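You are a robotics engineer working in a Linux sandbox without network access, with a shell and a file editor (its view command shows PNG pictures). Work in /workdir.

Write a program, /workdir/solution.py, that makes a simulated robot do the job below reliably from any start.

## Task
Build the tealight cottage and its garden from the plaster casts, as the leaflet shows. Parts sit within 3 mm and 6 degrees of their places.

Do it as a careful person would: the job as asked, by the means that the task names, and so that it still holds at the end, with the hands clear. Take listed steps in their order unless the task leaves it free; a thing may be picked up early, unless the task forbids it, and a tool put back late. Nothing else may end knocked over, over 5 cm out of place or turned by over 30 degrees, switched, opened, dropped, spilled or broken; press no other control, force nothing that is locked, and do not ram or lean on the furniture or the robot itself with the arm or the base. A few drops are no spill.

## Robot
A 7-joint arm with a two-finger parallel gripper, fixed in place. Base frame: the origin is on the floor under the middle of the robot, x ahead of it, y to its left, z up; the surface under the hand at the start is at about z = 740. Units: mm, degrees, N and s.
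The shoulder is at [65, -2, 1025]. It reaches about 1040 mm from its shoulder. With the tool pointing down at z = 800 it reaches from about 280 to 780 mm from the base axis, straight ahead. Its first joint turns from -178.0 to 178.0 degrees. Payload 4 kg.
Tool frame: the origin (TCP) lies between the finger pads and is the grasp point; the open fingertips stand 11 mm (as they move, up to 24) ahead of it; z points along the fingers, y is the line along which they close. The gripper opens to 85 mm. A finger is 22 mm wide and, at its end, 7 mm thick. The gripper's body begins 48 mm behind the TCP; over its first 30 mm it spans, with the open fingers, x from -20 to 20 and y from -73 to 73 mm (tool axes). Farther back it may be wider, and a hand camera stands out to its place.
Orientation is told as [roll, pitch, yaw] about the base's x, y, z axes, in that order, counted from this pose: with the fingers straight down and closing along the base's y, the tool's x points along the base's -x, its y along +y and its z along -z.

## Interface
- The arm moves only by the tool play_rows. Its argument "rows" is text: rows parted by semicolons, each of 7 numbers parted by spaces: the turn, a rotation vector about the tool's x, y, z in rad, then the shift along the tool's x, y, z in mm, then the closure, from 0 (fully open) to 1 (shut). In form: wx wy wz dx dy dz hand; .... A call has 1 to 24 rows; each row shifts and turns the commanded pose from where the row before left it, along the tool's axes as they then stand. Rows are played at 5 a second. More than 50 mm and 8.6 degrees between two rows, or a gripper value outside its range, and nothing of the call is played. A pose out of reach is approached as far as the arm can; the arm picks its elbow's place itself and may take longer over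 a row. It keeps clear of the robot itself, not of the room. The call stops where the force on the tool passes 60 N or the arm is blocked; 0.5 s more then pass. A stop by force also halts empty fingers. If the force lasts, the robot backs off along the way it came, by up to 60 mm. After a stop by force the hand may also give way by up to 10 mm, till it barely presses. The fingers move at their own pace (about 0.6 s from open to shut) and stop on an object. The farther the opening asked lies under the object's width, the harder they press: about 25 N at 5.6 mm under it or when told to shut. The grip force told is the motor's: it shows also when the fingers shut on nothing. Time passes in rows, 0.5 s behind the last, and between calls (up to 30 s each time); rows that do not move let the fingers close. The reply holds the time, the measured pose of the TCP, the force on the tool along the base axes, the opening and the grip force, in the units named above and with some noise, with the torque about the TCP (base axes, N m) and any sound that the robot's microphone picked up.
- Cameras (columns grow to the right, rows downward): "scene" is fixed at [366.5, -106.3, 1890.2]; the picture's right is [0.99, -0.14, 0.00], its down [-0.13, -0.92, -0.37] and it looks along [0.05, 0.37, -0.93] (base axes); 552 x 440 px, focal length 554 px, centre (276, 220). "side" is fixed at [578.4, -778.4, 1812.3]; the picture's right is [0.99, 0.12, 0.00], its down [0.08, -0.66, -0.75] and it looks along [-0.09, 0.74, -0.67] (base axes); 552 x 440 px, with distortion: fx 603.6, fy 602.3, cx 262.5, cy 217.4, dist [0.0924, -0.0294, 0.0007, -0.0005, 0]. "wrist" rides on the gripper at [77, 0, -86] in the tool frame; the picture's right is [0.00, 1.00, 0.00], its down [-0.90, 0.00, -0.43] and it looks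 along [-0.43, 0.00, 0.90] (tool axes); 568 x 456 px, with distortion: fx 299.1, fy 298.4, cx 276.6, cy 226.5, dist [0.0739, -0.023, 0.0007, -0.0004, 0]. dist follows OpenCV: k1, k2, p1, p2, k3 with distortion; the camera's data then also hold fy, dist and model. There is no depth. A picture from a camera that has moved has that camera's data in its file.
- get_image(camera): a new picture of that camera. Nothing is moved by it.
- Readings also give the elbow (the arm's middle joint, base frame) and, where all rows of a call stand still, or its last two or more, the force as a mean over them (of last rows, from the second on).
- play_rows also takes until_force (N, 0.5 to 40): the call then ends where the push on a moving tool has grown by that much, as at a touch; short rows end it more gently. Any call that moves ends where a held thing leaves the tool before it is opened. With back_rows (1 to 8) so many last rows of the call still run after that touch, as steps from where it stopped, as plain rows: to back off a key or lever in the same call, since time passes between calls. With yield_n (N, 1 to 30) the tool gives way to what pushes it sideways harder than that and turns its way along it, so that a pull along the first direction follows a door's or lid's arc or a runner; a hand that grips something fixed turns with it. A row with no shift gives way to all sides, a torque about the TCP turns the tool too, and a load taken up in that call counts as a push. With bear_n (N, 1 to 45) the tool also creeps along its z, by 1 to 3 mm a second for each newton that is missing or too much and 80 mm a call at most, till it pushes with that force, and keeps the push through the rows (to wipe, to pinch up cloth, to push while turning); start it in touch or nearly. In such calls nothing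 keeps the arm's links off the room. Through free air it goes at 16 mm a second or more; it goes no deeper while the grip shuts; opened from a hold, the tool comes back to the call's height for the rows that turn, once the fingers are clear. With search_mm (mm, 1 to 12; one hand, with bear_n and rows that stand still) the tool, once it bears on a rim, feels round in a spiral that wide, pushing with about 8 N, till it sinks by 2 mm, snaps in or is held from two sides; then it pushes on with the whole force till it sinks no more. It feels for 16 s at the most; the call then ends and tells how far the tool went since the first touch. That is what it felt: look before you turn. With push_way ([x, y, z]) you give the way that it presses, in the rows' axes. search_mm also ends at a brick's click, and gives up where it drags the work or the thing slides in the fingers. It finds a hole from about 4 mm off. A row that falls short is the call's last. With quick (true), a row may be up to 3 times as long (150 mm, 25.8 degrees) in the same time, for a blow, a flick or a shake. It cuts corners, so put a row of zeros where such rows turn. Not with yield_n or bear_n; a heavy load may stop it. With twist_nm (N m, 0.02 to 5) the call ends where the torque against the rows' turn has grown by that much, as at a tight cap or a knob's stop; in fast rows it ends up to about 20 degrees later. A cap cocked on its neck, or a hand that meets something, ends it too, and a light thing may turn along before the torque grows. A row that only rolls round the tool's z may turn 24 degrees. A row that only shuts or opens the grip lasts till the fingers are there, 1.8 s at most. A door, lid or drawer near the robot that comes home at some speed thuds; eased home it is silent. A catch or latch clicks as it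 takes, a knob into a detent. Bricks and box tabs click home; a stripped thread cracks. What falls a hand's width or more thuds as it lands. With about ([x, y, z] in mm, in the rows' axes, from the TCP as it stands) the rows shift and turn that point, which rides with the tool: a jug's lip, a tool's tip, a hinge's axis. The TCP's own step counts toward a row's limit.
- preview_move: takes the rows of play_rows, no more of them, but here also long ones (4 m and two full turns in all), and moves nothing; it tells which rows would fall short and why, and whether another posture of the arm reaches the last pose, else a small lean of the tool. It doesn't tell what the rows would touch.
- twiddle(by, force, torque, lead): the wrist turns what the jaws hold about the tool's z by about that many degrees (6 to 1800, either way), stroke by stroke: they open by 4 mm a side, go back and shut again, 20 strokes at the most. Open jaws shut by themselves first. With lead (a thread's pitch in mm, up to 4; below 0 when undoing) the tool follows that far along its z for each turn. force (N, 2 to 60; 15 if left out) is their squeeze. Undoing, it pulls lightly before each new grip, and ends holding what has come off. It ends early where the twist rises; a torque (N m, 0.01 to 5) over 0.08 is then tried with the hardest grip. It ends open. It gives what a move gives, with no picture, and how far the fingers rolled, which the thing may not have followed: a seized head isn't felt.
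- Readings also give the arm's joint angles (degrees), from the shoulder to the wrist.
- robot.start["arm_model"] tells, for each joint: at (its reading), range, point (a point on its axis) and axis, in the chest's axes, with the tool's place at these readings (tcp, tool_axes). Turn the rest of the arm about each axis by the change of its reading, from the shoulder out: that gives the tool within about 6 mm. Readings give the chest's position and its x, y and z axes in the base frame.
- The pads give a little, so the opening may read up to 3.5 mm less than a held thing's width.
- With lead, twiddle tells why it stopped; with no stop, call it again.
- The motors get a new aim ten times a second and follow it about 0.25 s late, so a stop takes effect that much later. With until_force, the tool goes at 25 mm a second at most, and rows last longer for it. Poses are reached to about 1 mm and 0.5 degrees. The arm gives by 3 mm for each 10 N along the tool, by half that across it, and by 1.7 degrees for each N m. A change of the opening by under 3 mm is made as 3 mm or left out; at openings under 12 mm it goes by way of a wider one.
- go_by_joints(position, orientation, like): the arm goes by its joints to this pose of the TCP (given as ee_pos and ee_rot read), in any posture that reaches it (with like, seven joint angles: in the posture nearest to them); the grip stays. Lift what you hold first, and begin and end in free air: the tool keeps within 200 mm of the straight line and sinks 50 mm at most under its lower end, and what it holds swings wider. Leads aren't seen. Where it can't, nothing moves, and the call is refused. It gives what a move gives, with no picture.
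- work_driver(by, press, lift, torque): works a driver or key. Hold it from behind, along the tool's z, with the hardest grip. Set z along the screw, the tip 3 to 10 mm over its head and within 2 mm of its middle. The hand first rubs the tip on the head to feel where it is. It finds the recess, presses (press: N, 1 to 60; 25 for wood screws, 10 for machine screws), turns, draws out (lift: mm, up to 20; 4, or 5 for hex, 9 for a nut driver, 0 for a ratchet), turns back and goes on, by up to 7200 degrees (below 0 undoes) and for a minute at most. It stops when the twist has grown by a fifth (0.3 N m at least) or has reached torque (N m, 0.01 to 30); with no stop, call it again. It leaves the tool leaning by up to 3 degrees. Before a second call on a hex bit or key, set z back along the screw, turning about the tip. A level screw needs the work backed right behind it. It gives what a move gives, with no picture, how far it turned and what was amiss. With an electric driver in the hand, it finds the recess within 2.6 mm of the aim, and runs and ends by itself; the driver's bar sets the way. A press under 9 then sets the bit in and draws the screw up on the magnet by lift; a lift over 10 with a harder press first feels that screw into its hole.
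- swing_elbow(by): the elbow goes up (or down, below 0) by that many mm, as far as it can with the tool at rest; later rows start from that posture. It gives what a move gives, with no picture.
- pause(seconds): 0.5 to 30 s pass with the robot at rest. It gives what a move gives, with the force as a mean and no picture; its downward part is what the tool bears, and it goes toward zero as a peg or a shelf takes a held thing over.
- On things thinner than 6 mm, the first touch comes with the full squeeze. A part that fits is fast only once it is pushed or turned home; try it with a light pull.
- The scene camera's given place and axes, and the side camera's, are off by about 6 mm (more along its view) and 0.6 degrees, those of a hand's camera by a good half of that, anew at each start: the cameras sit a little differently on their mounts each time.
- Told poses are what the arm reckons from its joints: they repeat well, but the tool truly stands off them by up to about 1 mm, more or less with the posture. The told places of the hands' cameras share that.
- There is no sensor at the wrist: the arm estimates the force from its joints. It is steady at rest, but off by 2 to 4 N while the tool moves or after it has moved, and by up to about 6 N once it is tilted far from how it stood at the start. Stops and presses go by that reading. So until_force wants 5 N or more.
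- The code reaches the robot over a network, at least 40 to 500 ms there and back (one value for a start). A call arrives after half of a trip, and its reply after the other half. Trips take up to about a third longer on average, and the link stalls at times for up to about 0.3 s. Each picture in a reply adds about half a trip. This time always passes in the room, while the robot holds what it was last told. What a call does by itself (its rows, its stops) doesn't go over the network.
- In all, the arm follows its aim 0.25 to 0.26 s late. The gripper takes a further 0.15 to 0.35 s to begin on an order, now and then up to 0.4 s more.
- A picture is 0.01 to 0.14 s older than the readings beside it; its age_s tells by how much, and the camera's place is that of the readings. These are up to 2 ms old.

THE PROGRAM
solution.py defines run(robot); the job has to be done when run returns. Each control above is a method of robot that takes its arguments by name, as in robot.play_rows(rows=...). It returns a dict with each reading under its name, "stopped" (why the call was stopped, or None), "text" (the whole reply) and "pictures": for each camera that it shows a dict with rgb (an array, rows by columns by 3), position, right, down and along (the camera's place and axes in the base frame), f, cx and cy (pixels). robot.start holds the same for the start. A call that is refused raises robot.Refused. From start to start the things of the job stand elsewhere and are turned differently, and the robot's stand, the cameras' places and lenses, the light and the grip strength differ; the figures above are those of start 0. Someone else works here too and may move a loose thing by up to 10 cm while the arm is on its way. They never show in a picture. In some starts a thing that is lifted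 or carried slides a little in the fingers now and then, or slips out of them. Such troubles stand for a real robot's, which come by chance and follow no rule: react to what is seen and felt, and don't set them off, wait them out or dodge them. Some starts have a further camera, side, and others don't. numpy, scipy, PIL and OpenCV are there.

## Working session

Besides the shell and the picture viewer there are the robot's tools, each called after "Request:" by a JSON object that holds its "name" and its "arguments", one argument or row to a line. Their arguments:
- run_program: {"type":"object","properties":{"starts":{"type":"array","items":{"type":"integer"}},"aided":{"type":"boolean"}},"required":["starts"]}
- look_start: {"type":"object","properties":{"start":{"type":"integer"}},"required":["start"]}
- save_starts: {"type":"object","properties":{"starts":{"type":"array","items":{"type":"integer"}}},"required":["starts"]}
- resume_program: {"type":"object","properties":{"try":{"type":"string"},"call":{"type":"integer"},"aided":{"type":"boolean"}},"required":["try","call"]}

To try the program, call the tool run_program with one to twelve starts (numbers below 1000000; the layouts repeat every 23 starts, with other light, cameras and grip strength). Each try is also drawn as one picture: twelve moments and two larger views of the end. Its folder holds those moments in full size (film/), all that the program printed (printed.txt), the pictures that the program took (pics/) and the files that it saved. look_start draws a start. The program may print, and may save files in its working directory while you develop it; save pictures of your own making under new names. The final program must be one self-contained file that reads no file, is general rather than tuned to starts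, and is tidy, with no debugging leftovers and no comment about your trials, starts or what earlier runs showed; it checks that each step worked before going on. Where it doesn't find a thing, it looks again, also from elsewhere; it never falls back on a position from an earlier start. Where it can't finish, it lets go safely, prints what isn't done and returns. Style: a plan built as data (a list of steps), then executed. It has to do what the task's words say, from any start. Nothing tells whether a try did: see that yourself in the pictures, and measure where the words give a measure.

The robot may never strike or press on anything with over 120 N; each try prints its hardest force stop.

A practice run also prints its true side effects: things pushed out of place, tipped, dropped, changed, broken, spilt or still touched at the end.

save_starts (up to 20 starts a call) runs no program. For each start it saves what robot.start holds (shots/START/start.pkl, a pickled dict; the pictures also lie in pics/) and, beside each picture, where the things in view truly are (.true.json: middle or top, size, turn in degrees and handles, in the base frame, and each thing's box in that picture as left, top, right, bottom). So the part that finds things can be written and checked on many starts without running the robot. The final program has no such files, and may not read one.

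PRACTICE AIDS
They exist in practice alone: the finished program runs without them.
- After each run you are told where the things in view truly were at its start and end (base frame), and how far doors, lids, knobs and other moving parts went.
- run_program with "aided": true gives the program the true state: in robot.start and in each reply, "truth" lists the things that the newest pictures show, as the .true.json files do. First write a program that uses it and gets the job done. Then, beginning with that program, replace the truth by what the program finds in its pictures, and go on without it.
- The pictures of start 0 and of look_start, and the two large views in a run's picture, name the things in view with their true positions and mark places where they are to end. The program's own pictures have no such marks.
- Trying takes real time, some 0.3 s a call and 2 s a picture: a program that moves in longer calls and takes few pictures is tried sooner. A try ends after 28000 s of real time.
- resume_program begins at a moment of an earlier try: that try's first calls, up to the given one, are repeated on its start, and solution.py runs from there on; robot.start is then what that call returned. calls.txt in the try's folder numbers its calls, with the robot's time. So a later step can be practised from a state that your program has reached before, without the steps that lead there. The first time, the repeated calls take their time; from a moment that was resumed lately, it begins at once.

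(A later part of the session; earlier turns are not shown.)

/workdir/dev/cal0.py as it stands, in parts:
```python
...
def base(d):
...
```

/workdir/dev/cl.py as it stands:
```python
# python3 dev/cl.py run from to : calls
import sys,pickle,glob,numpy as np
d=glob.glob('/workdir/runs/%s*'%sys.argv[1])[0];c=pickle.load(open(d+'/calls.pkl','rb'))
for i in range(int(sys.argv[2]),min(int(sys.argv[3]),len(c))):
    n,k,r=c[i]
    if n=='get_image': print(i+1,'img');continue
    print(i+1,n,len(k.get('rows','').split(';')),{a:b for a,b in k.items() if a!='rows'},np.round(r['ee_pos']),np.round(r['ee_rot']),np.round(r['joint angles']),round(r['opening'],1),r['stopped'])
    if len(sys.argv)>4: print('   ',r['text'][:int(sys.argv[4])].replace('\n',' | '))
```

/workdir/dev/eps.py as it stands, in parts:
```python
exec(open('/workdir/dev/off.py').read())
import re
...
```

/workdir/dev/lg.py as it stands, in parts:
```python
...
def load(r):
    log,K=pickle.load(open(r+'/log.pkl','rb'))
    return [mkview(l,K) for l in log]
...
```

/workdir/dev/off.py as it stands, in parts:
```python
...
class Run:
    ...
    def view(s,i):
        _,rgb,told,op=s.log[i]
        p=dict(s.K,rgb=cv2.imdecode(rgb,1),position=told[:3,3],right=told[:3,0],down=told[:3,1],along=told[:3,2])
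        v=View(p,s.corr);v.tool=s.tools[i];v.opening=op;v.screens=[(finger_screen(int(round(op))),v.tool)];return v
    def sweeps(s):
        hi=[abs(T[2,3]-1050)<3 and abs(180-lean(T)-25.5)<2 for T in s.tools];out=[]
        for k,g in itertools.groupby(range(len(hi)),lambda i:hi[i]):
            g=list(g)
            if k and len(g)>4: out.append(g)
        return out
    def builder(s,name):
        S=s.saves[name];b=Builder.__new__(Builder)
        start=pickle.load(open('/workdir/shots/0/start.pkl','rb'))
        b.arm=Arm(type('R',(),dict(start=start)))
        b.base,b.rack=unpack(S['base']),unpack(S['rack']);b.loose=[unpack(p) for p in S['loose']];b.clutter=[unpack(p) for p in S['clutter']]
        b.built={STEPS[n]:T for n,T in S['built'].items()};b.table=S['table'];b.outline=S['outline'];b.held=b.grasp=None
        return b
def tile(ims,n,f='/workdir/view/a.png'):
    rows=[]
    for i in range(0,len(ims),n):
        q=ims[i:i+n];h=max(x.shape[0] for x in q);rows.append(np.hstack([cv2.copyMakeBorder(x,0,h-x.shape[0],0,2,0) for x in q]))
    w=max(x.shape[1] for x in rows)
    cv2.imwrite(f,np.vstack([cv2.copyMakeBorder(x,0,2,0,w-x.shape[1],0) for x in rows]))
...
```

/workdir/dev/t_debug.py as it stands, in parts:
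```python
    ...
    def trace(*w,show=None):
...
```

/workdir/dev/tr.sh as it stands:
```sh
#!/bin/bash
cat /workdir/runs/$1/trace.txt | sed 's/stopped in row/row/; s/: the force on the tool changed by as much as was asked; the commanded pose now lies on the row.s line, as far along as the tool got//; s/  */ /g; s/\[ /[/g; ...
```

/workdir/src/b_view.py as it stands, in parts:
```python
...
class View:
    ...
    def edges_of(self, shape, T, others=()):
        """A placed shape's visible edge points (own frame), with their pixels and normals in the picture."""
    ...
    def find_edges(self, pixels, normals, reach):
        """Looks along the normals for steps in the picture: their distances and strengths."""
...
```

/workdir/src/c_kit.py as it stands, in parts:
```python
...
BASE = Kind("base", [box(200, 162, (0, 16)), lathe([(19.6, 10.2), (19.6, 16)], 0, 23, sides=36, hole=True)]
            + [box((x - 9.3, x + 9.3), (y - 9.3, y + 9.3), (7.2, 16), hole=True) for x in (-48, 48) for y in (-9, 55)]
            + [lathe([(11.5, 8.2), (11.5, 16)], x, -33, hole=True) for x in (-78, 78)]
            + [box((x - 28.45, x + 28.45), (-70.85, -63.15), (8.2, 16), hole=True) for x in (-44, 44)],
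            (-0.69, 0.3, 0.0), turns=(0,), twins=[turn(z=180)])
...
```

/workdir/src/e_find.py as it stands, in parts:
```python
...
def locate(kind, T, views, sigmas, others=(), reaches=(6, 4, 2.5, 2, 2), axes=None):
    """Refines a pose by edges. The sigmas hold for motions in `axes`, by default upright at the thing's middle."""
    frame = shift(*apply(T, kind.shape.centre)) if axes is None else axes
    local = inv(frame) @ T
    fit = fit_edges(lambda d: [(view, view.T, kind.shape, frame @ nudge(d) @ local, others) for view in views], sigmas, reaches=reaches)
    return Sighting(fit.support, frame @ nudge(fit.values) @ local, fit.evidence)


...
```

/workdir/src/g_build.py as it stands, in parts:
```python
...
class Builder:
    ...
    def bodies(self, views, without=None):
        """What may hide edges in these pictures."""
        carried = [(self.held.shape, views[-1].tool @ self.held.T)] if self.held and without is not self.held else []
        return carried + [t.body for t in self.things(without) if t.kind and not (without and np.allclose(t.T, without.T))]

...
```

```bash
cd /workdir && dev/tr.sh 030_start29 | awk '/STEP left fir/{p=1} p' | head -60 | cut -c1-200; echo; dev/tr.sh 030_start21 | awk '/STEP window wall/{p=1} p' | head -50 | cut -c1-260; cat dev/sh.py; ls runs/030_start21 runs/030_start21/film
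```

```text
STEP left fir @728
[267/223] pin fir 0.83 [19.] [-0.6 -2.3 -0. -0. 0. 0.4]
grasp True 0.6 30 lean 0 0 tips 0 0
[268/224] between 0.73 [0.21 -0.29 0.03 0. -0. 0.04] [0.39 -0.13 -0.06 0.07 0.17 -0.02]
opening 29.5 17.9 [-1.4 -0.5 -0.9]
[269/225] hold 0.82 [1.12] [0. 0. 0.] [-0.09 -0.21 0.02 0.13 0.02 -0.]
[270/226] hold 0.77 [1.04 0.9 0.78] [0. 0. 0.] [-0.07 -0.21 0.01 0.13 0.01 -0.]
base 0.93 [-0.72 -1.84 0.59 -0. -0.08 0.05]
miss [0.58 1.63 16.28] [-0.25 0.46 0.1] stray 1.73
[271/227] hold 0.74 [1. 0.86 0.56] [0. 0. 0.] [-0.06 -0.19 0.02 0.15 0.02 -0.]
base 0.92 [0.03 0.02 -0.32 0. -0.06 -0.07]
miss [-0.33 0.48 0.47] [0.03 -0.07 0.06] stray 0.58
[272/228] hold 0.74 [1.01 0.87 0.72] [0. 0. 0.] [-0.09 -0.2 0.01 0.14 0.02 -0.]
base 0.95 [0.09 -0.11 0.24 0. -0.06 0.04]
miss [0.65 -0.02 0.08] [1.1 0.71 0.08] stray 0.67
[273/229] hold 0.73 [0.98 0.84 0.61] [0. 0. 0.] [-0.11 -0.18 0.01 0.13 0.02 -0.]
base 0.92 [-0.08 -0.32 -0.04 0.02 -0. -0.05]
miss [-0.38 -0.27 0.09] [0.98 0.27 0.03] stray 0.45
[274/230] hold 0.79 [1.04 0.9 0.72] [0. 0. 0.] [-0.08 -0.18 0.01 0.15 0.02 -0.]
base 0.93 [0.08 0.4 0.12 0. 0.01 0.03]
miss [-0.07 0.59 0.3] [0.33 -0.05 0.05] stray 0.60
[275/231] hold 0.74 [1. 0.86 0.68] [0. 0. 0.] [-0.07 -0.16 0.01 0.16 0.02 -0.]
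base 0.92 [-0.09 -0.08 0.07 0.01 0. -0.01]
miss [-0.31 -0.68 -0.09] [-0.15 0.11 0.06] stray 0.75
pressed None [-0.7 -0.1 -0.1] [0.64 0.09 0.36] depth 7.8
base 0.89 [0.07 0.27 -0.15 -0. 0. 0.03]
[276/232] verify left fir 0.79 [0.23 -0.2 -0.2 -0.08 -0.05 -0.02] [14.]
STEP right fir @762
[277/233] pin fir 0.84 [15.] [-0.4 2.1 -0. 0. 0. 0.1]
grasp True 0.8 30 lean 0 0 tips 0 0
[278/234] between 0.73 [-0.34 0.15 0.04 -0.01 -0. -0.01] [-1.01 -0.58 0.35 -0.47 0.99 0.1]
opening 29.5 17.2 [-1. -0.1 -0.5]
[279/235] hold 0.85 [1.17] [0. 0. 0.] [0.03 0.08 -0.02 0.04 0.02 0.]
[280/236] hold 0.77 [1.06 0.91 0.8] [0. 0. 0.] [0.09 0.08 -0.01 0.04 0.01 0.]
base 0.37 [-0.57 0.26 -0.1 0.01 0.02 1.09]
TROUBLE the base is not where it was T2 @777
[281/237] hold 0.81 [1.13] [0. 0. 0.] [0.04 0.07 -0.02 0.04 0.02 0.]
down [-0.06 -0.48 0.09] [-1.5 -0.5 2.9]
base 0.45 [-0.66 0.21 0.37 -0.01 -0.01 0.01]
base 0.48 [-0.42 0.2 1.05 0.08 -0.07 0.09]
elbow 12 4
base 0.5 [-0.76 -0.49 -0.83 -0.01 0.12 0.06]
TROUBLE no such part was found T3 @875
elbow 8 5
base 0.45 [-0.89 0. 0.42 0. -0.03 0.03]
elbow 11 4
base 0.45 [-0.44 0.33 0.76 0.09 -0.04 0.22]
elbow 10 4
base 0.47 [-0.25 -0.61 0.24 -0.02 0.09 0.42]
TROUBLE no such part was found T4 @966
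elbow 9 4
base 0.45 [-0.31 -0.1 -1.13 0.08 -0.07 -0.22]
elbow 10 5
base 0.46 [-0.54 0.01 -1.94 0.06 -0.02 0.19]
elbow 10 4
base 0.5 [-0.54 -0.98 -0.33 -0. 0.06 0.25]
TROUBLE no such part was found T5 @1057
elbow 8 4
base 0.46 [-0.53 -0.46 0.59 0.01 -0.03 0.13]
elbow 10 5

STEP window wall @215
[51/70] pin window wall 0.95 [54.] [0.8 0.1 0. -0. -0. 0.]
grasp True 0.2 6.85 lean 0 0 tips 0 0
[52/71] between 0.79 [0.23 -0.02 0.02 -0.01 -0. -0.1] [-0.53 0.27 -0.07 -0.02 -0.1 0.11]
opening 6.8 23.4 [0.3 -0.8 -0.2]
[53/72] hold 0.96 [1.27] [0. 0. 0.] [0.01 0.02 0.02 0.01 -0.02 0.06]
STOP @229 row 6: the held thing left the tool; the commanded pose is now the measured one
TROUBLE the arm stopped: row 6: the held thing left the tool; the commanded pose is now the measured one T0 @229
elbow 10 5
base 0.92 [0.64 0.46 0.07 0.01 0.07 0.13]
slot 0 window wall [0.26 0.27 0.17 0.17 0.32 0.39 0.16 0.07 0.43 0.4 0.25 0.13] [9. 1.9 0. 0. 0. 0.]
slot 1 window wall [0.31 0.3 0.19 0.22 0.3 0.31 0.27 0.19 0.35 0.35 0.57 0.26] [-0.1 -1.2 0.1 -11.5 -0. 0.]
slot 2 side wall [0.28 0.28 0.21 0.22 0.89 0.89 0.25 0.28 0.71 0.71 0.33 0.26] [-0.1 0. 0. 0. 0. 0.]
slot 3 side wall [0.26 0.31 0.32 0.18 0.87 0.87 0.32 0.37 0.69 0.63 0.32 0.37] [-0. -0. 0. 0. 0. 0.]
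slot 4 fence [0.8 0.8 0.44 0.41 0.28 0.34 0.28 0.2 0.37 0.35 0.29 0.26] [-0.1 -0.1 0. 0. 0. -0.1]
slot 5 fence [0.82 0.82 0.44 0.33 0.37 0.4 0.23 0.26 0.37 0.38 0.24 0.31] [-0.1 -0.1 0. 0. 0. 0.]
slot 0 window wall [0.26 0.27 0.17 0.17 0.32 0.39 0.16 0.07 0.43 0.4 0.25 0.13] [9. 1.9 0. 0. 0. 0.]
slot 1 window wall [0.31 0.3 0.19 0.22 0.3 0.31 0.27 0.19 0.35 0.35 0.57 0.26] [-0.1 -1.2 0.1 -11.5 -0. 0.]
slot 2 side wall [0.28 0.28 0.21 0.22 0.89 0.89 0.25 0.28 0.71 0.71 0.33 0.26] [-0.1 0. 0. 0. 0. 0.]
slot 3 side wall [0.26 0.31 0.32 0.18 0.87 0.87 0.32 0.37 0.69 0.63 0.32 0.37] [-0. -0. 0. 0. 0. 0.]
slot 4 fence [0.8 0.8 0.44 0.41 0.28 0.34 0.28 0.2 0.37 0.35 0.29 0.26] [-0.1 -0.1 0. 0. 0. -0.1]
slot 5 fence [0.82 0.82 0.44 0.33 0.37 0.4 0.23 0.26 0.37 0.38 0.24 0.31] [-0.1 -0.1 0. 0. 0. 0.]
stock 5 [('side wall', 252.0, 465.0, 0), ('side wall', 225.0, 435.0, 0), ('fence', 199.0, 405.0, 0), ('fence', 172.0, 375.0, 0), ('gable', 55.0, 648.0, 0), ('gable', 107.0, 528.0, 0), ('chimney pot', 551.0, 182.0, 0), ('slab', 757.0, 228.0, 0), ('chimney pot',
elbow 12 12
elbow 17 5
base 0.89 [0.09 -0.23 0.01 0.07 0.03 -0.06]
elbow 12 5
slot 0 window wall [0.28 0.24 0.19 0.18 0.17 0.33 0.14 0.08 0.39 0.38 0.27 0.12] [9.9 2. 0. 0. 0. 0.]
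slot 1 window wall [0.28 0.28 0.22 0.19 0.27 0.29 0.32 0.19 0.33 0.33 0.6 0.3] [0.1 -1.3 0.1 -11.5 -0. 0.1]
slot 2 side wall [0.32 0.29 0.21 0.2 0.9 0.9 0.26 0.42 0.72 0.66 0.31 0.28] [-0.1 0. 0. 0. 0. -0.1]
slot 3 side wall [0.26 0.33 0.27 0.21 0.87 0.87 0.31 0.33 0.69 0.61 0.33 0.37] [-0.1 -0.1 0. 0. 0. 0.]
slot 4 fence [0.79 0.79 0.43 0.41 0.27 0.37 0.35 0.16 0.35 0.32 0.34 0.22] [-0.3 -0.2 0. 0. 0. 0.]
slot 5 fence [0.83 0.83 0.43 0.34 0.38 0.4 0.24 0.29 0.4 0.4 0.24 0.32] [-0.2 -0.2 0. 0. 0. -0.]
slot 0 window wall [0.28 0.24 0.19 0.18 0.17 0.33 0.14 0.08 0.39 0.38 0.27 0.12] [9.9 2. 0. 0. 0. 0.]
slot 1 window wall [0.28 0.28 0.22 0.19 0.27 0.29 0.32 0.19 0.33 0.33 0.6 0.3] [0.1 -1.3 0.1 -11.5 -0. 0.1]
slot 2 side wall [0.32 0.29 0.21 0.2 0.9 0.9 0.26 0.42 0.72 0.66 0.31 0.28] [-0.1 0. 0. 0. 0. -0.1]
slot 3 side wall [0.26 0.33 0.27 0.21 0.87 0.87 0.31 0.33 0.69 0.61 0.33 0.37] [-0.1 -0.1 0. 0. 0. 0.]
slot 4 fence [0.79 0.79 0.43 0.41 0.27 0.37 0.35 0.16 0.35 0.32 0.34 0.22] [-0.3 -0.2 0. 0. 0. 0.]
slot 5 fence [0.83 0.83 0.43 0.34 0.38 0.4 0.24 0.29 0.4 0.4 0.24 0.32] [-0.2 -0.2 0. 0. 0. -0.]
stock 4 [('side wall', 252.0, 465.0, 0), ('side wall', 225.0, 435.0, 0), ('fence', 199.0, 405.0, 0), ('fence', 172.0, 375.0, 0), ('chimney pot', 443.0, 82.0, 0), ('gable', 55.0, 648.0, 0), ('chimney pot', 551.0, 182.0, 0), ('gable', 107.0, 528.0, 0), ('fir', 5
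TROUBLE no grasp suits it T1 @321
base 0.92 [0.06 0.27 0.06 -0.01 -0.06 0.01]
elbow 9 5
slot 0 window wall [0.26 0.23 0.19 0.17 0.19 0.4 0.27 0.09 0.4 0.42 0.24 0.13] [-1.6 2. 0. 0. 0. 0.1]
slot 1 window wall [0.31 0.28 0.22 0.21 0.29 0.3 0.31 0.22 0.34 0.34 0.62 0.24] [-0.2 -1.1 0.1 -11.5 -0. 0.1]
slot 2 side wall [0.28 0.31 0.21 0.21 0.89 0.89 0.39 0.43 0.72 0.71 0.33 0.27] [-0.1 0.1 0. 0. 0. -0.1]
slot 3 side wall [0.26 0.3 0.29 0.17 0.88 0.88 0.31 0.32 0.68 0.63 0.31 0.38] [-0.2 0. 0. 0. 0. 0.]
slot 4 fence [0.82 0.82 0.43 0.37 0.26 0.42 0.28 0.14 0.36 0.35 0.3 0.23] [-0.3 -0.1 0. 0. 0. 0.]
slot 5 fence [0.84 0.84 0.42 0.39 0.36 0.41 0.22 0.23 0.38 0.39 0.22 0.26] [-0.2 -0.1 0. 0. 0. 0.1]
slot 0 window wall [0.26 0.23 0.19 0.17 0.19 0.4 0.27 0.09 0.4 0.42 0.24 0.13] [-1.6 2. 0. 0. 0. 0.1]
# python3 dev/sh.py run ncols scale idx...   (idx: show index, or vN for a whole view)
import sys,pickle,glob,cv2,numpy as np
r=glob.glob('/workdir/runs/%s*'%sys.argv[1])[0];n=int(sys.argv[2]);size=float(sys.argv[3])
log,K=pickle.load(open(r+'/log.pkl','rb'));shows,corr=pickle.load(open(r+'/shows.pkl','rb'))
ims=[]
for a in sys.argv[4:]:
    vi,P,name=(int(a[1:]),np.zeros((0,2)),'') if a[0]=='v' else shows[int(a.rstrip('n'))][:3]
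    im=np.clip((cv2.imdecode(log[vi][1],1)[:,:,::-1]/255.)**0.7*255,0,255).astype('uint8')
    lo,hi=(np.maximum(P.min(0)-22,0).astype(int),np.minimum(P.max(0)+22,(568,456)).astype(int)) if len(P) else (np.array([0,0]),np.array([568,456]))
    sc=size/max(hi-lo)
    im=cv2.resize(im[lo[1]:hi[1],lo[0]:hi[0]],None,fx=sc,fy=sc,interpolation=cv2.INTER_CUBIC)
    if a[-1]!='n':
        for u in ((P-lo+0.5)*sc-0.5): cv2.circle(im,(int(round(u[0]*16)),int(round(u[1]*16))),16,(0,0,255),-1,cv2.LINE_AA,4)
    cv2.putText(im,a+' '+name,(3,14),0,0.5,(0,255,255),1);ims.append(im)
rows=[]
for i in range(0,len(ims),n):
    q=ims[i:i+n];h=max(x.shape[0] for x in q);rows.append(np.hstack([cv2.copyMakeBorder(x,0,h-x.shape[0],0,2,0) for x in q]))
w=max(x.shape[1] for x in rows)
cv2.imwrite('/workdir/view/a.png',np.vstack([cv2.copyMakeBorder(x,0,2,0,w-x.shape[1],0) for x in rows]))
runs/030_start21:
calls.pkl
calls.txt
film
film.png
log.pkl
pics
printed.txt
saves.pkl
shows.pkl
solution.py
trace.txt

runs/030_start21/film:
00_0s.png
01_39s.png
02_77s.png
03_152s.png
04_222s.png
05_311s.png
06_436s.png
07_603s.png
08_806s.png
09_1002s.png
10_1177s.png
11_1344s.png
```

```bash
cd /workdir && python3 dev/sh.py 030_start21 3 568 v71 v72 v88 v89 v90 v91 && cp view/a.png view/b.png && python3 dev/sh.py 030_start29 3 568 v230 v236 v237 && python3 dev/cl.py 030_start21 224 232 400
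```

```text
225 play_rows 1 {} [305. 526. 808.] [  0.   0. -42.] [61. 50. -8. 75.  7. 56. 68.] 6.8 None
    clock: 458.6 | ee_pos: [304.9, 525.5, 808.1] | ee_rot: [0.0, 0.0, -41.7] | ft_force: [0.4, -0.7, -0.2] | mean force: [0.32, -0.74, -0.17] | ft_torque: [0.11, -0.01, 0.0] | opening: 6.8 | finger_force: 23.5 | joint angles: [60.8, 50.2, -7.8, 74.6, 7.3, 55.6, 68.3] | elbow: [222.1, 279.0, 1295.0] | joints allow a turn about the tool's z of: [290.0, -140.0] | chest position: [-0.1, -0.2, 1024.7] | chest axes: [[1.0, 0.0, 0.
226 play_rows 1 {} [305. 526. 808.] [  0.   0. -42.] [61. 50. -8. 75.  7. 56. 68.] 6.8 None
    clock: 459.7 | ee_pos: [304.9, 525.5, 808.1] | ee_rot: [0.0, 0.0, -41.7] | ft_force: [0.3, -0.8, -0.2] | mean force: [0.3, -0.76, -0.18] | ft_torque: [0.1, -0.02, 0.01] | opening: 6.8 | finger_force: 23.4 | joint angles: [60.8, 50.2, -7.8, 74.6, 7.3, 55.6, 68.3] | elbow: [222.1, 279.0, 1295.0] | joints allow a turn about the tool's z of: [290.0, -140.0] | chest position: [-0.1, -0.2, 1024.7] | chest axes: [[1.0, 0.0, 0.0
227 play_rows 8 {} [305. 525. 838.] [  0.   0. -42.] [61. 48. -8. 73.  7. 59. 68.] 6.8 None
    clock: 462.1 | ee_pos: [304.7, 525.3, 838.3] | ee_rot: [0.0, 0.0, -41.7] | ft_force: [-0.2, -1.1, -1.5] | mean force: [-0.14, -1.02, -1.54] | ft_torque: [0.18, -0.05, 0.02] | opening: 6.8 | finger_force: 23.3 | joint angles: [60.6, 47.9, -8.3, 73.3, 7.1, 59.3, 68.4] | elbow: [218.0, 269.1, 1307.0] | joints allow a turn about the tool's z of: [280.0, -130.0] | chest position: [-0.1, -0.2, 1024.7] | chest axes: [[1.0, 0.0,
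228 img
229 play_rows 23 {} [305. 525. 892.] [  0.   0. -42.] [60. 44. -9. 70.  7. 66. 69.] 3.9 stopped in row 6: the held thing left the tool; the commanded pose is now the measured one
    clock: 464.4 | ee_pos: [305.2, 524.9, 891.5] | ee_rot: [0.1, 0.1, -41.7] | ft_force: [-1.2, -1.1, -0.1] | ft_torque: [0.21, -0.26, 0.01] | opening: 3.9 | finger_force: 0.2 | joint angles: [60.2, 44.4, -9.1, 69.8, 6.9, 66.3, 68.8] | elbow: [211.0, 252.0, 1326.1] | joints allow a turn about the tool's z of: [280.0, -130.0] | chest position: [-0.1, -0.2, 1024.7] | chest axes: [[1.0, 0.0, 0.0], [0.0, 1.0, 0.0], [0.0, 0.0, 
230 play_rows 3 {} [305. 525. 892.] [  0.   0. -42.] [60. 44. -9. 70.  7. 66. 69.] 3.9 None
    clock: 465.9 | ee_pos: [305.2, 525.0, 891.5] | ee_rot: [0.0, 0.0, -41.7] | ft_force: [-1.1, -0.7, -0.4] | mean force: [-1.15, -0.86, -0.38] | ft_torque: [0.18, -0.24, 0.02] | opening: 3.9 | finger_force: 0.2 | joint angles: [60.2, 44.4, -9.1, 69.6, 6.9, 66.4, 68.8] | elbow: [211.0, 252.0, 1326.1] | joints allow a turn about the tool's z of: [280.0, -130.0] | chest position: [-0.1, -0.2, 1024.7] | chest axes: [[1.0, 0.0, 
231 play_rows 1 {} [305. 525. 892.] [  0.   0. -42.] [60. 44. -9. 70.  7. 66. 69.] 16.1 None
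    clock: 467.3 | ee_pos: [305.2, 525.0, 891.6] | ee_rot: [0.0, 0.0, -41.7] | ft_force: [-1.2, -0.8, -0.4] | mean force: [-1.15, -0.82, -0.39] | ft_torque: [0.19, -0.26, 0.02] | opening: 16.1 | finger_force: 0.1 | joint angles: [60.2, 44.4, -9.1, 69.6, 6.9, 66.4, 68.8] | elbow: [211.0, 252.0, 1326.1] | joints allow a turn about the tool's z of: [280.0, -130.0] | chest position: [-0.1, -0.2, 1024.7] | chest axes: [[1.0, 0.0,
232 play_rows 1 {} [305. 525. 892.] [  0.   0. -42.] [60. 44. -9. 70.  7. 66. 69.] 16.1 None
    clock: 468.3 | ee_pos: [305.2, 525.0, 891.6] | ee_rot: [0.0, 0.0, -41.7] | ft_force: [-1.2, -0.8, -0.5] | mean force: [-1.15, -0.8, -0.4] | ft_torque: [0.19, -0.26, 0.01] | opening: 16.1 | finger_force: 0.0 | joint angles: [60.2, 44.4, -9.1, 69.6, 6.9, 66.4, 68.8] | elbow: [211.0, 252.0, 1326.1] | joints allow a turn about the tool's z of: [280.0, -130.0] | chest position: [-0.1, -0.2, 1024.7] | chest axes: [[1.0, 0.0, 0
```

View /workdir/view/b.png

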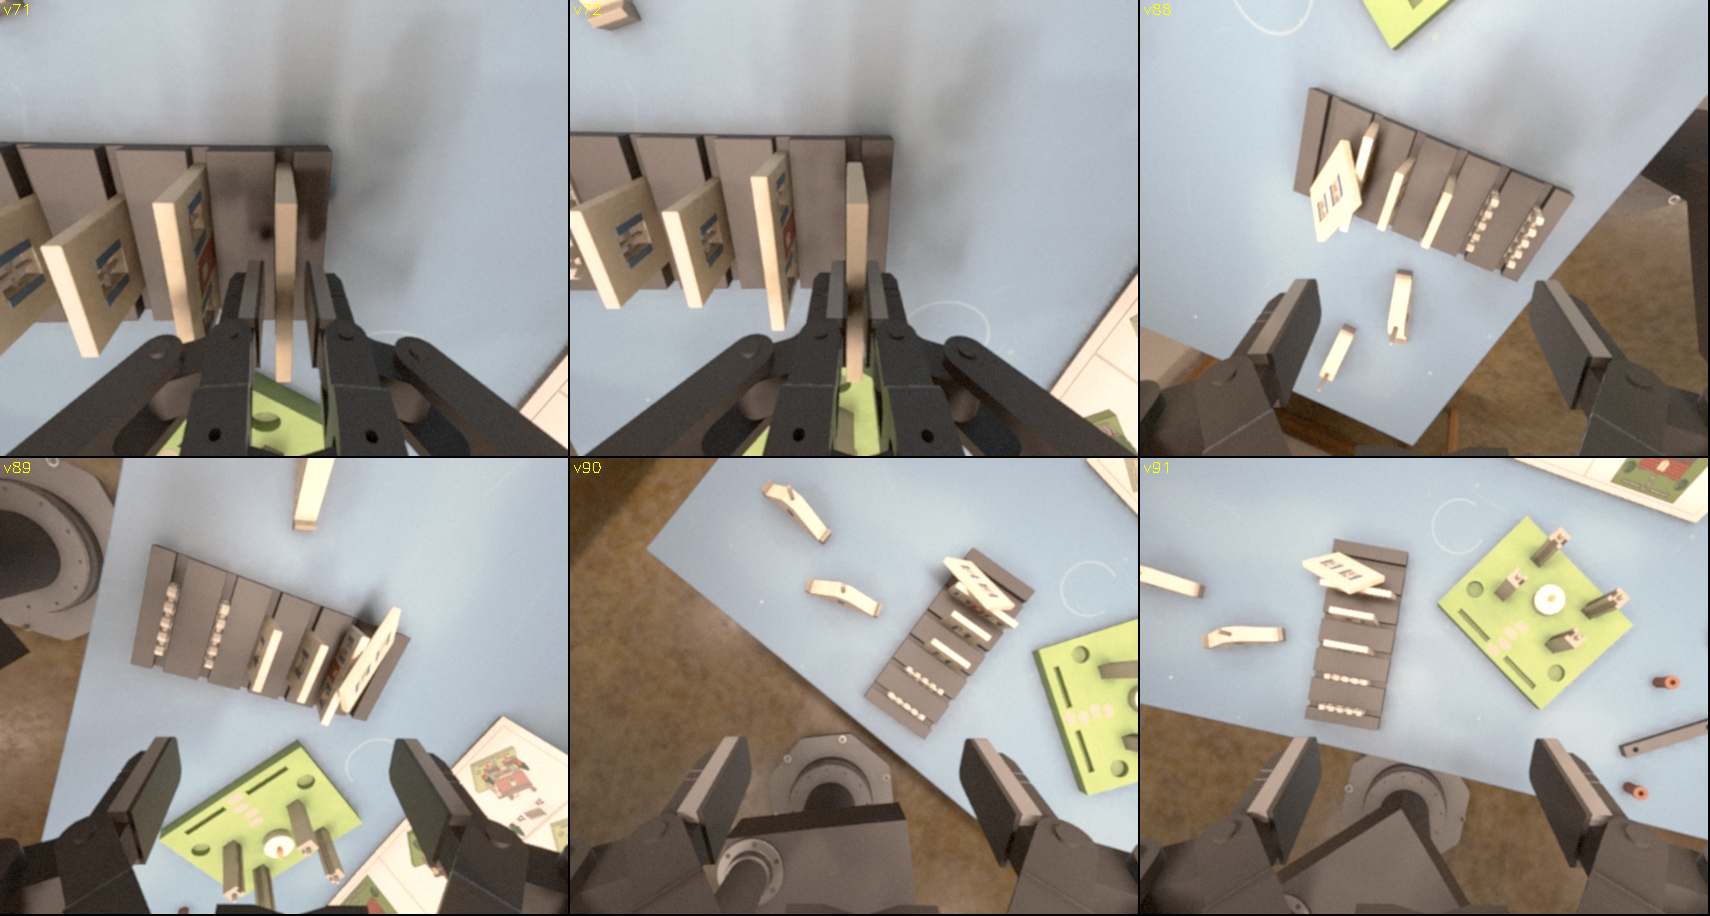

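View /workdir/view/a.png

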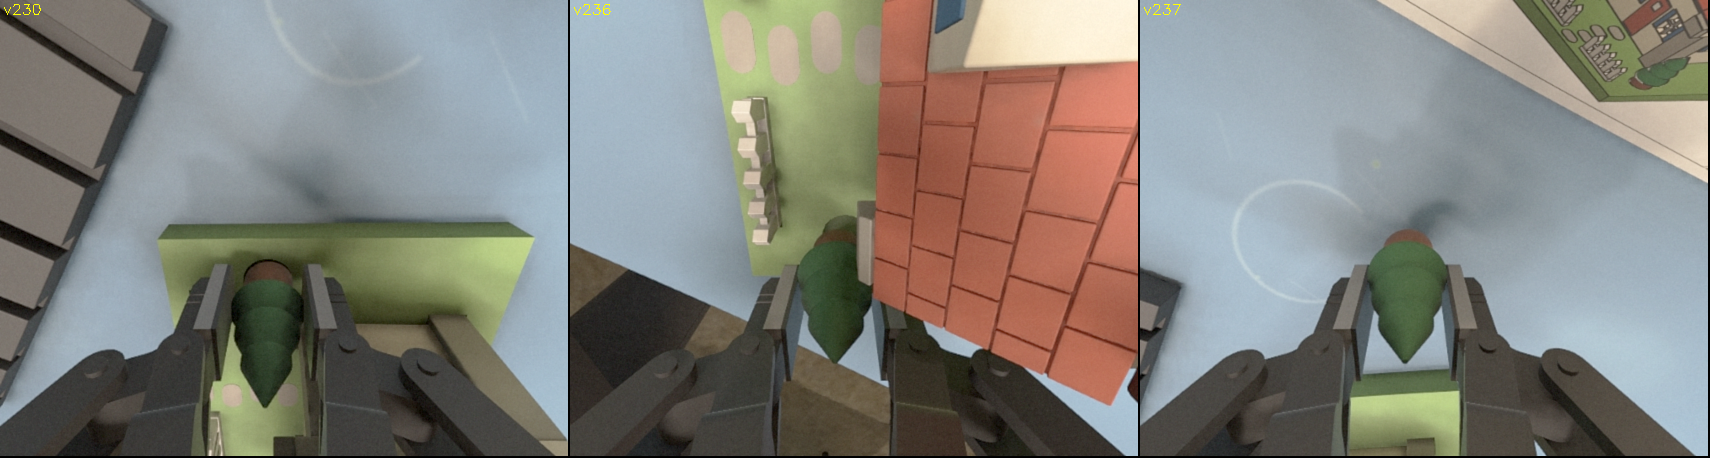

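```bash
cd /workdir && cat > dev/slipouts.py <<'EOF'
import pickle,glob,numpy as np,re,os
for d in sorted(glob.glob('/workdir/runs/0[23]*')):
    if not os.path.exists(d+'/calls.pkl'): continue
    calls=pickle.load(open(d+'/calls.pkl','rb'))
    steps=[(int(m.group(2)),m.group(1)) for m in re.finditer(r'STEP (.*) @(\d+)',open(d+'/trace.txt').read())]
    g=None
    for i,(n,k,r) in enumerate(calls):
        if 'opening' not in r: continue
        if r['finger_force']>8 and r['opening']>2:
            if g is None: g=(r['ee_pos'],r['clock'])
        if r.get('stopped') and 'left the tool' in r['stopped']:
            st=[s for c,s in steps if c<=i]
            print(d.split('/')[-1],i+1,st[-1] if st else '', np.round(np.subtract(r['ee_pos'],g[0])) if g else None,'dt',g and round(r['clock']-g[1],1),r['stopped'][:16])
        if r['finger_force']<3: g=None
EOF
python3 dev/slipouts.py; ls runs | wc -l; python3 dev/cl.py 030_start27 352 362 0
```

```text
025_start10 559 right fence [142. -66.   0.] dt 19.0 stopped in row 6
025_start3 314 right gable [ -4. -10.  90.] dt 5.0 stopped in row 5
025_start9 634 right fir [ 0.  0. 30.] dt 2.8 stopped in row 7
028_start22 155 back right post None dt None stopped in row 1
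028_start22 330 left wall [-0.  0. 29.] dt 2.8 stopped in row 6
028_start23 136 front right post [ 0.  0. 30.] dt 3.7 stopped in row 8
028_start27 570 front slab None dt None stopped in row 1
028_start27 722 right fence [-0. -0. 29.] dt 2.4 stopped in row 7
030_start20 495 back slab [ 1. -1. 30.] dt 2.6 stopped in row 8
030_start21 229 window wall [ 0. -1. 83.] dt 5.8 stopped in row 6
030_start22 126 front right post [ 0.  0. 30.] dt 3.4 stopped in row 8
030_start23 238 left wall [-0. -0. 30.] dt 3.2 stopped in row 8
030_start27 359 left gable None dt None stopped in row 1
030_start29 201 window wall [-0. -0. 31.] dt 2.5 stopped in row 7
030_start29 321 right wall [-0. -0. 30.] dt 2.5 stopped in row 8
76
353 play_rows 24 {} [106. 617. 834.] [ -0.   0. -83.] [85. 53. -0. 63.  0. 64. 11.] 30.0 None
    
354 img
355 play_rows 1 {} [105. 616. 834.] [ -0.   0. -82.] [85. 53. -1. 63.  1. 64. 12.] 30.0 None
    
356 play_rows 16 {'until_force': 9.0} [106. 616. 775.] [  0.  -0. -82.] [85. 57. -1. 65.  1. 58. 12.] 30.0 None
    
357 play_rows 2 {} [104. 616. 777.] [  1.   1. -82.] [86. 56. -0. 68.  2. 55. 11.] 30.0 None
    
358 img
359 play_rows 1 {} [104. 616. 777.] [  1.   1. -82.] [86. 56. -0. 68.  2. 55. 11.] 27.0 stopped in row 1: the held thing left the tool; the commanded pose is now the measured one
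    
360 play_rows 1 {} [104. 616. 777.] [  1.   1. -82.] [86. 56. -0. 68.  2. 55. 11.] 17.9 None
    
361 play_rows 1 {} [104. 616. 777.] [  1.   1. -82.] [86. 56. -0. 68.  2. 55. 11.] 17.9 None
    
362 play_rows 1 {} [104. 616. 777.] [  1.   1. -82.] [86. 56. -0. 68.  2. 55. 11.] 17.9 None
    
```

```bash
cd /workdir && for r in 025_start10 025_start3; do cat runs/$r/printed.txt | head -20; dev/tr.sh $r | grep -A8 "^STOP" | cut -c1-300 | head -24; done; python3 dev/cl.py 025_start10 548 561 0 | grep -v '^ *$'; cat dev/off.py
```

```text
front slab: the slab is not where it was.
right fence: it does not sit in its place.
Looking again: no fence in sight.
Looking again: no fence in sight.
Looking again: no fence in sight.
right fence: no such part was found.
Looking again: no fence in sight.
Looking again: no fence in sight.
Looking again: no fence in sight.
right fence: no such part was found.
Looking again: no fence in sight.
Looking again: no fence in sight.
Looking again: no fence in sight.
right fence: no such part was found.
Looking again: no fence in sight.
Looking again: no fence in sight.
Looking again: no fence in sight.
Stopping: the right fence could not be set.
Not done: right fence, left fir.
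built 17 N 28.6 presses 18
STOP @559 row 6: the held thing left the tool; the commanded pose is now the measured one
pressed row 6: the held thing left the tool; the commanded pose is now the measured one [1.1 -0.3 2.3] [0.61 0.37 0.46] depth 7.8
base 0.84 [-0.04 -0.22 0.22 0.01 -0.01 -0.04]
[246/186] verify right fence 0.25 [-0.49 -0.15 0.08 0.27 0.38 -0.29]
TROUBLE it does not sit in its place T1 @563
elbow 13 11
base 0.75 [-0.74 -0.92 0.07 0.04 -0.04 0.26]
slot 0 window wall [0.2 0.32 0.33]
slot 1 side wall [0.2 0.24 0.24]
right gable: the arm stopped: stopped in row 5: the held thing left the tool; the commanded pose is now the measured one.
The cottage and its garden are built.
built 20 N 16.2 presses 21
STOP @314 row 5: the held thing left the tool; the commanded pose is now the measured one
TROUBLE the arm stopped: row 5: the held thing left the tool; the commanded pose is now the measured one T0 @314
elbow 11 5
base 0.92 [-0.19 0.57 0.09 0.02 -0.02 -0.12]
slot 0 side wall [0.34 0.41 0.41]
slot 1 fence [0.32 0.21 0.23]
slot 2 fence [0.24 0.15 0.15]
slot 3 fence [0.22 0.12 0.15]
slot 4 fence [0.77 0.35 0.28]
549 img
550 play_rows 1 {} [239. 296. 783.] [  -0.  -10. -136.] [ 55.  36.  -2. 115.  -2.  38. -10.] 56.1 None
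551 play_rows 1 {} [239. 296. 783.] [  -0.  -10. -136.] [ 55.  36.  -2. 115.  -2.  38. -10.] 56.1 None
552 play_rows 9 {} [239. 296. 812.] [  -0.  -10. -136.] [ 55.  33.  -2. 114.  -2.  43. -11.] 56.1 None
553 img
554 play_rows 23 {} [321. 269. 866.] [  1.  -5. -84.] [ 42.  26. -10. 112.  12.  47.  37.] 56.1 None
555 play_rows 23 {} [381. 233. 807.] [  0. -10. -45.] [ 35.  34. -13. 116.  30.  36.  64.] 56.1 None
556 img
557 play_rows 10 {} [381. 232. 792.] [  0. -10. -45.] [ 36.  35. -11. 117.  32.  32.  62.] 56.1 None
558 img
559 play_rows 7 {'until_force': 6.0} [381. 231. 783.] [  0. -10. -45.] [ 37.  36. -10. 117.  33.  31.  61.] 39.9 stopped in row 6: the held thing left the tool; the commanded pose is now the measured one
560 play_rows 1 {} [381. 231. 784.] [  1. -10. -45.] [ 36.  36. -10. 117.  34.  31.  61.] 67.3 None
561 play_rows 1 {} [381. 231. 784.] [  1. -10. -45.] [ 36.  36. -10. 117.  34.  31.  61.] 67.3 None
import pickle,numpy as np,sys,glob,time,os
exec('\n'.join(open(f).read() for f in sorted(glob.glob('/workdir/src/*.py'))))
np.set_printoptions(precision=2,suppress=True,linewidth=200,legacy='1.25')
KINDS={k.name:k for k in PARTS+[BASE,RACK]}
def unpack(p): return p and (Thing(KINDS[p[0]],p[1]) if p[0] else Thing(None,p[1],Shape([Solid(p[2])])))
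class Run:
    def __init__(s,r):
        s.d=r if os.path.isdir(r) else glob.glob('/workdir/runs/%s*'%r)[0]
        s.log,s.K=pickle.load(open(s.d+'/log.pkl','rb'));s.shows,s.corr=pickle.load(open(s.d+'/shows.pkl','rb'))
        s.saves=pickle.load(open(s.d+'/saves.pkl','rb'))
        s.tools=[l[2]@inv(CAMERA_MOUNT) for l in s.log]
    def view(s,i):
        _,rgb,told,op=s.log[i]
        p=dict(s.K,rgb=cv2.imdecode(rgb,1),position=told[:3,3],right=told[:3,0],down=told[:3,1],along=told[:3,2])
        v=View(p,s.corr);v.tool=s.tools[i];v.opening=op;v.screens=[(finger_screen(int(round(op))),v.tool)];return v
    def sweeps(s):
        hi=[abs(T[2,3]-1050)<3 and abs(180-lean(T)-25.5)<2 for T in s.tools];out=[]
        for k,g in itertools.groupby(range(len(hi)),lambda i:hi[i]):
            g=list(g)
            if k and len(g)>4: out.append(g)
        return out
    def builder(s,name):
        S=s.saves[name];b=Builder.__new__(Builder)
        start=pickle.load(open('/workdir/shots/0/start.pkl','rb'))
        b.arm=Arm(type('R',(),dict(start=start)))
        b.base,b.rack=unpack(S['base']),unpack(S['rack']);b.loose=[unpack(p) for p in S['loose']];b.clutter=[unpack(p) for p in S['clutter']]
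        b.built={STEPS[n]:T for n,T in S['built'].items()};b.table=S['table'];b.outline=S['outline'];b.held=b.grasp=None
        return b
def tile(ims,n,f='/workdir/view/a.png'):
    rows=[]
    for i in range(0,len(ims),n):
        q=ims[i:i+n];h=max(x.shape[0] for x in q);rows.append(np.hstack([cv2.copyMakeBorder(x,0,h-x.shape[0],0,2,0) for x in q]))
    w=max(x.shape[1] for x in rows)
    cv2.imwrite(f,np.vstack([cv2.copyMakeBorder(x,0,2,0,w-x.shape[1],0) for x in rows]))
def chart_im(ch,things=()):
    im=np.zeros(ch.bare.shape+(3,),'uint8');im[(np.array(ch.layers)>0).any(0)]=(90,90,90);im[ch.bare]=(120,70,30)
    for th in things:
        for s in th.shape.material: cv2.polylines(im,[cv2.convexHull(ch.cells(apply(th.T,s.points)).round().astype('int32'))],True,(0,255,255) if th.kind else (0,0,255))
    x,y,w,h=cv2.boundingRect(ch.top);return im[y:y+h,x:x+w][::-1]
```

```bash
cd /workdir && cat > dev/q1.py <<'EOF'
exec(open('/workdir/dev/off.py').read())
R=Run('030_start29');b=R.builder('T2')
def over(v,shape,T,others,sc=1.5,crop=True):
    im=np.clip((v.rgb[:,:,::-1]/255.)**0.8*255,0,255).astype('uint8');im=cv2.resize(im,None,fx=sc,fy=sc,interpolation=cv2.INTER_CUBIC)
    pts,P,N,W=v.edges_of(shape,T,others)
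    f,s=v.find_edges(P,N,2)
    for u,ff,ss in zip((P+.5)*sc-.5,f,s): cv2.circle(im,(int(u[0]*16),int(u[1]*16)),16,(0,255,0) if abs(ff)<.8 and ss>3 else (0,0,255),-1,cv2.LINE_AA,4)
    return im
v=R.view(236);o=b.bodies([v],b.base)
print(locate(BASE,b.base.T,[v],[2,2,.7,.15,.15,1],o,(6,3,2,2))[::2])
sw=R.sweeps();print(sw[-2]);vs=[R.view(i) for i in sw[-2]]
s=locate(BASE,b.base.T,vs,[2,2,.7,.15,.15,1],o,(3,2));print(s.support)
w=[v.edges_of(BASE.shape,b.base.T,o)[3].sum() for v in vs];print(np.round(w))
tile([over(v,BASE.shape,b.base.T,o),over(vs[int(np.argmax(w))],BASE.shape,s.T,o)],2)
EOF
python3 dev/q1.py
```

```text
(0.32980501898033104, -14.32724173754454)
[98, 99, 100, 101, 102, 103, 104, 105, 106, 107, 108, 109, 110, 111, 112, 113, 114]
0.46402312772983134
[225. 260. 228. 246.   0.  88. 243. 224. 144.  39.   0.   0. 167. 282. 116.  38.   0.]
```

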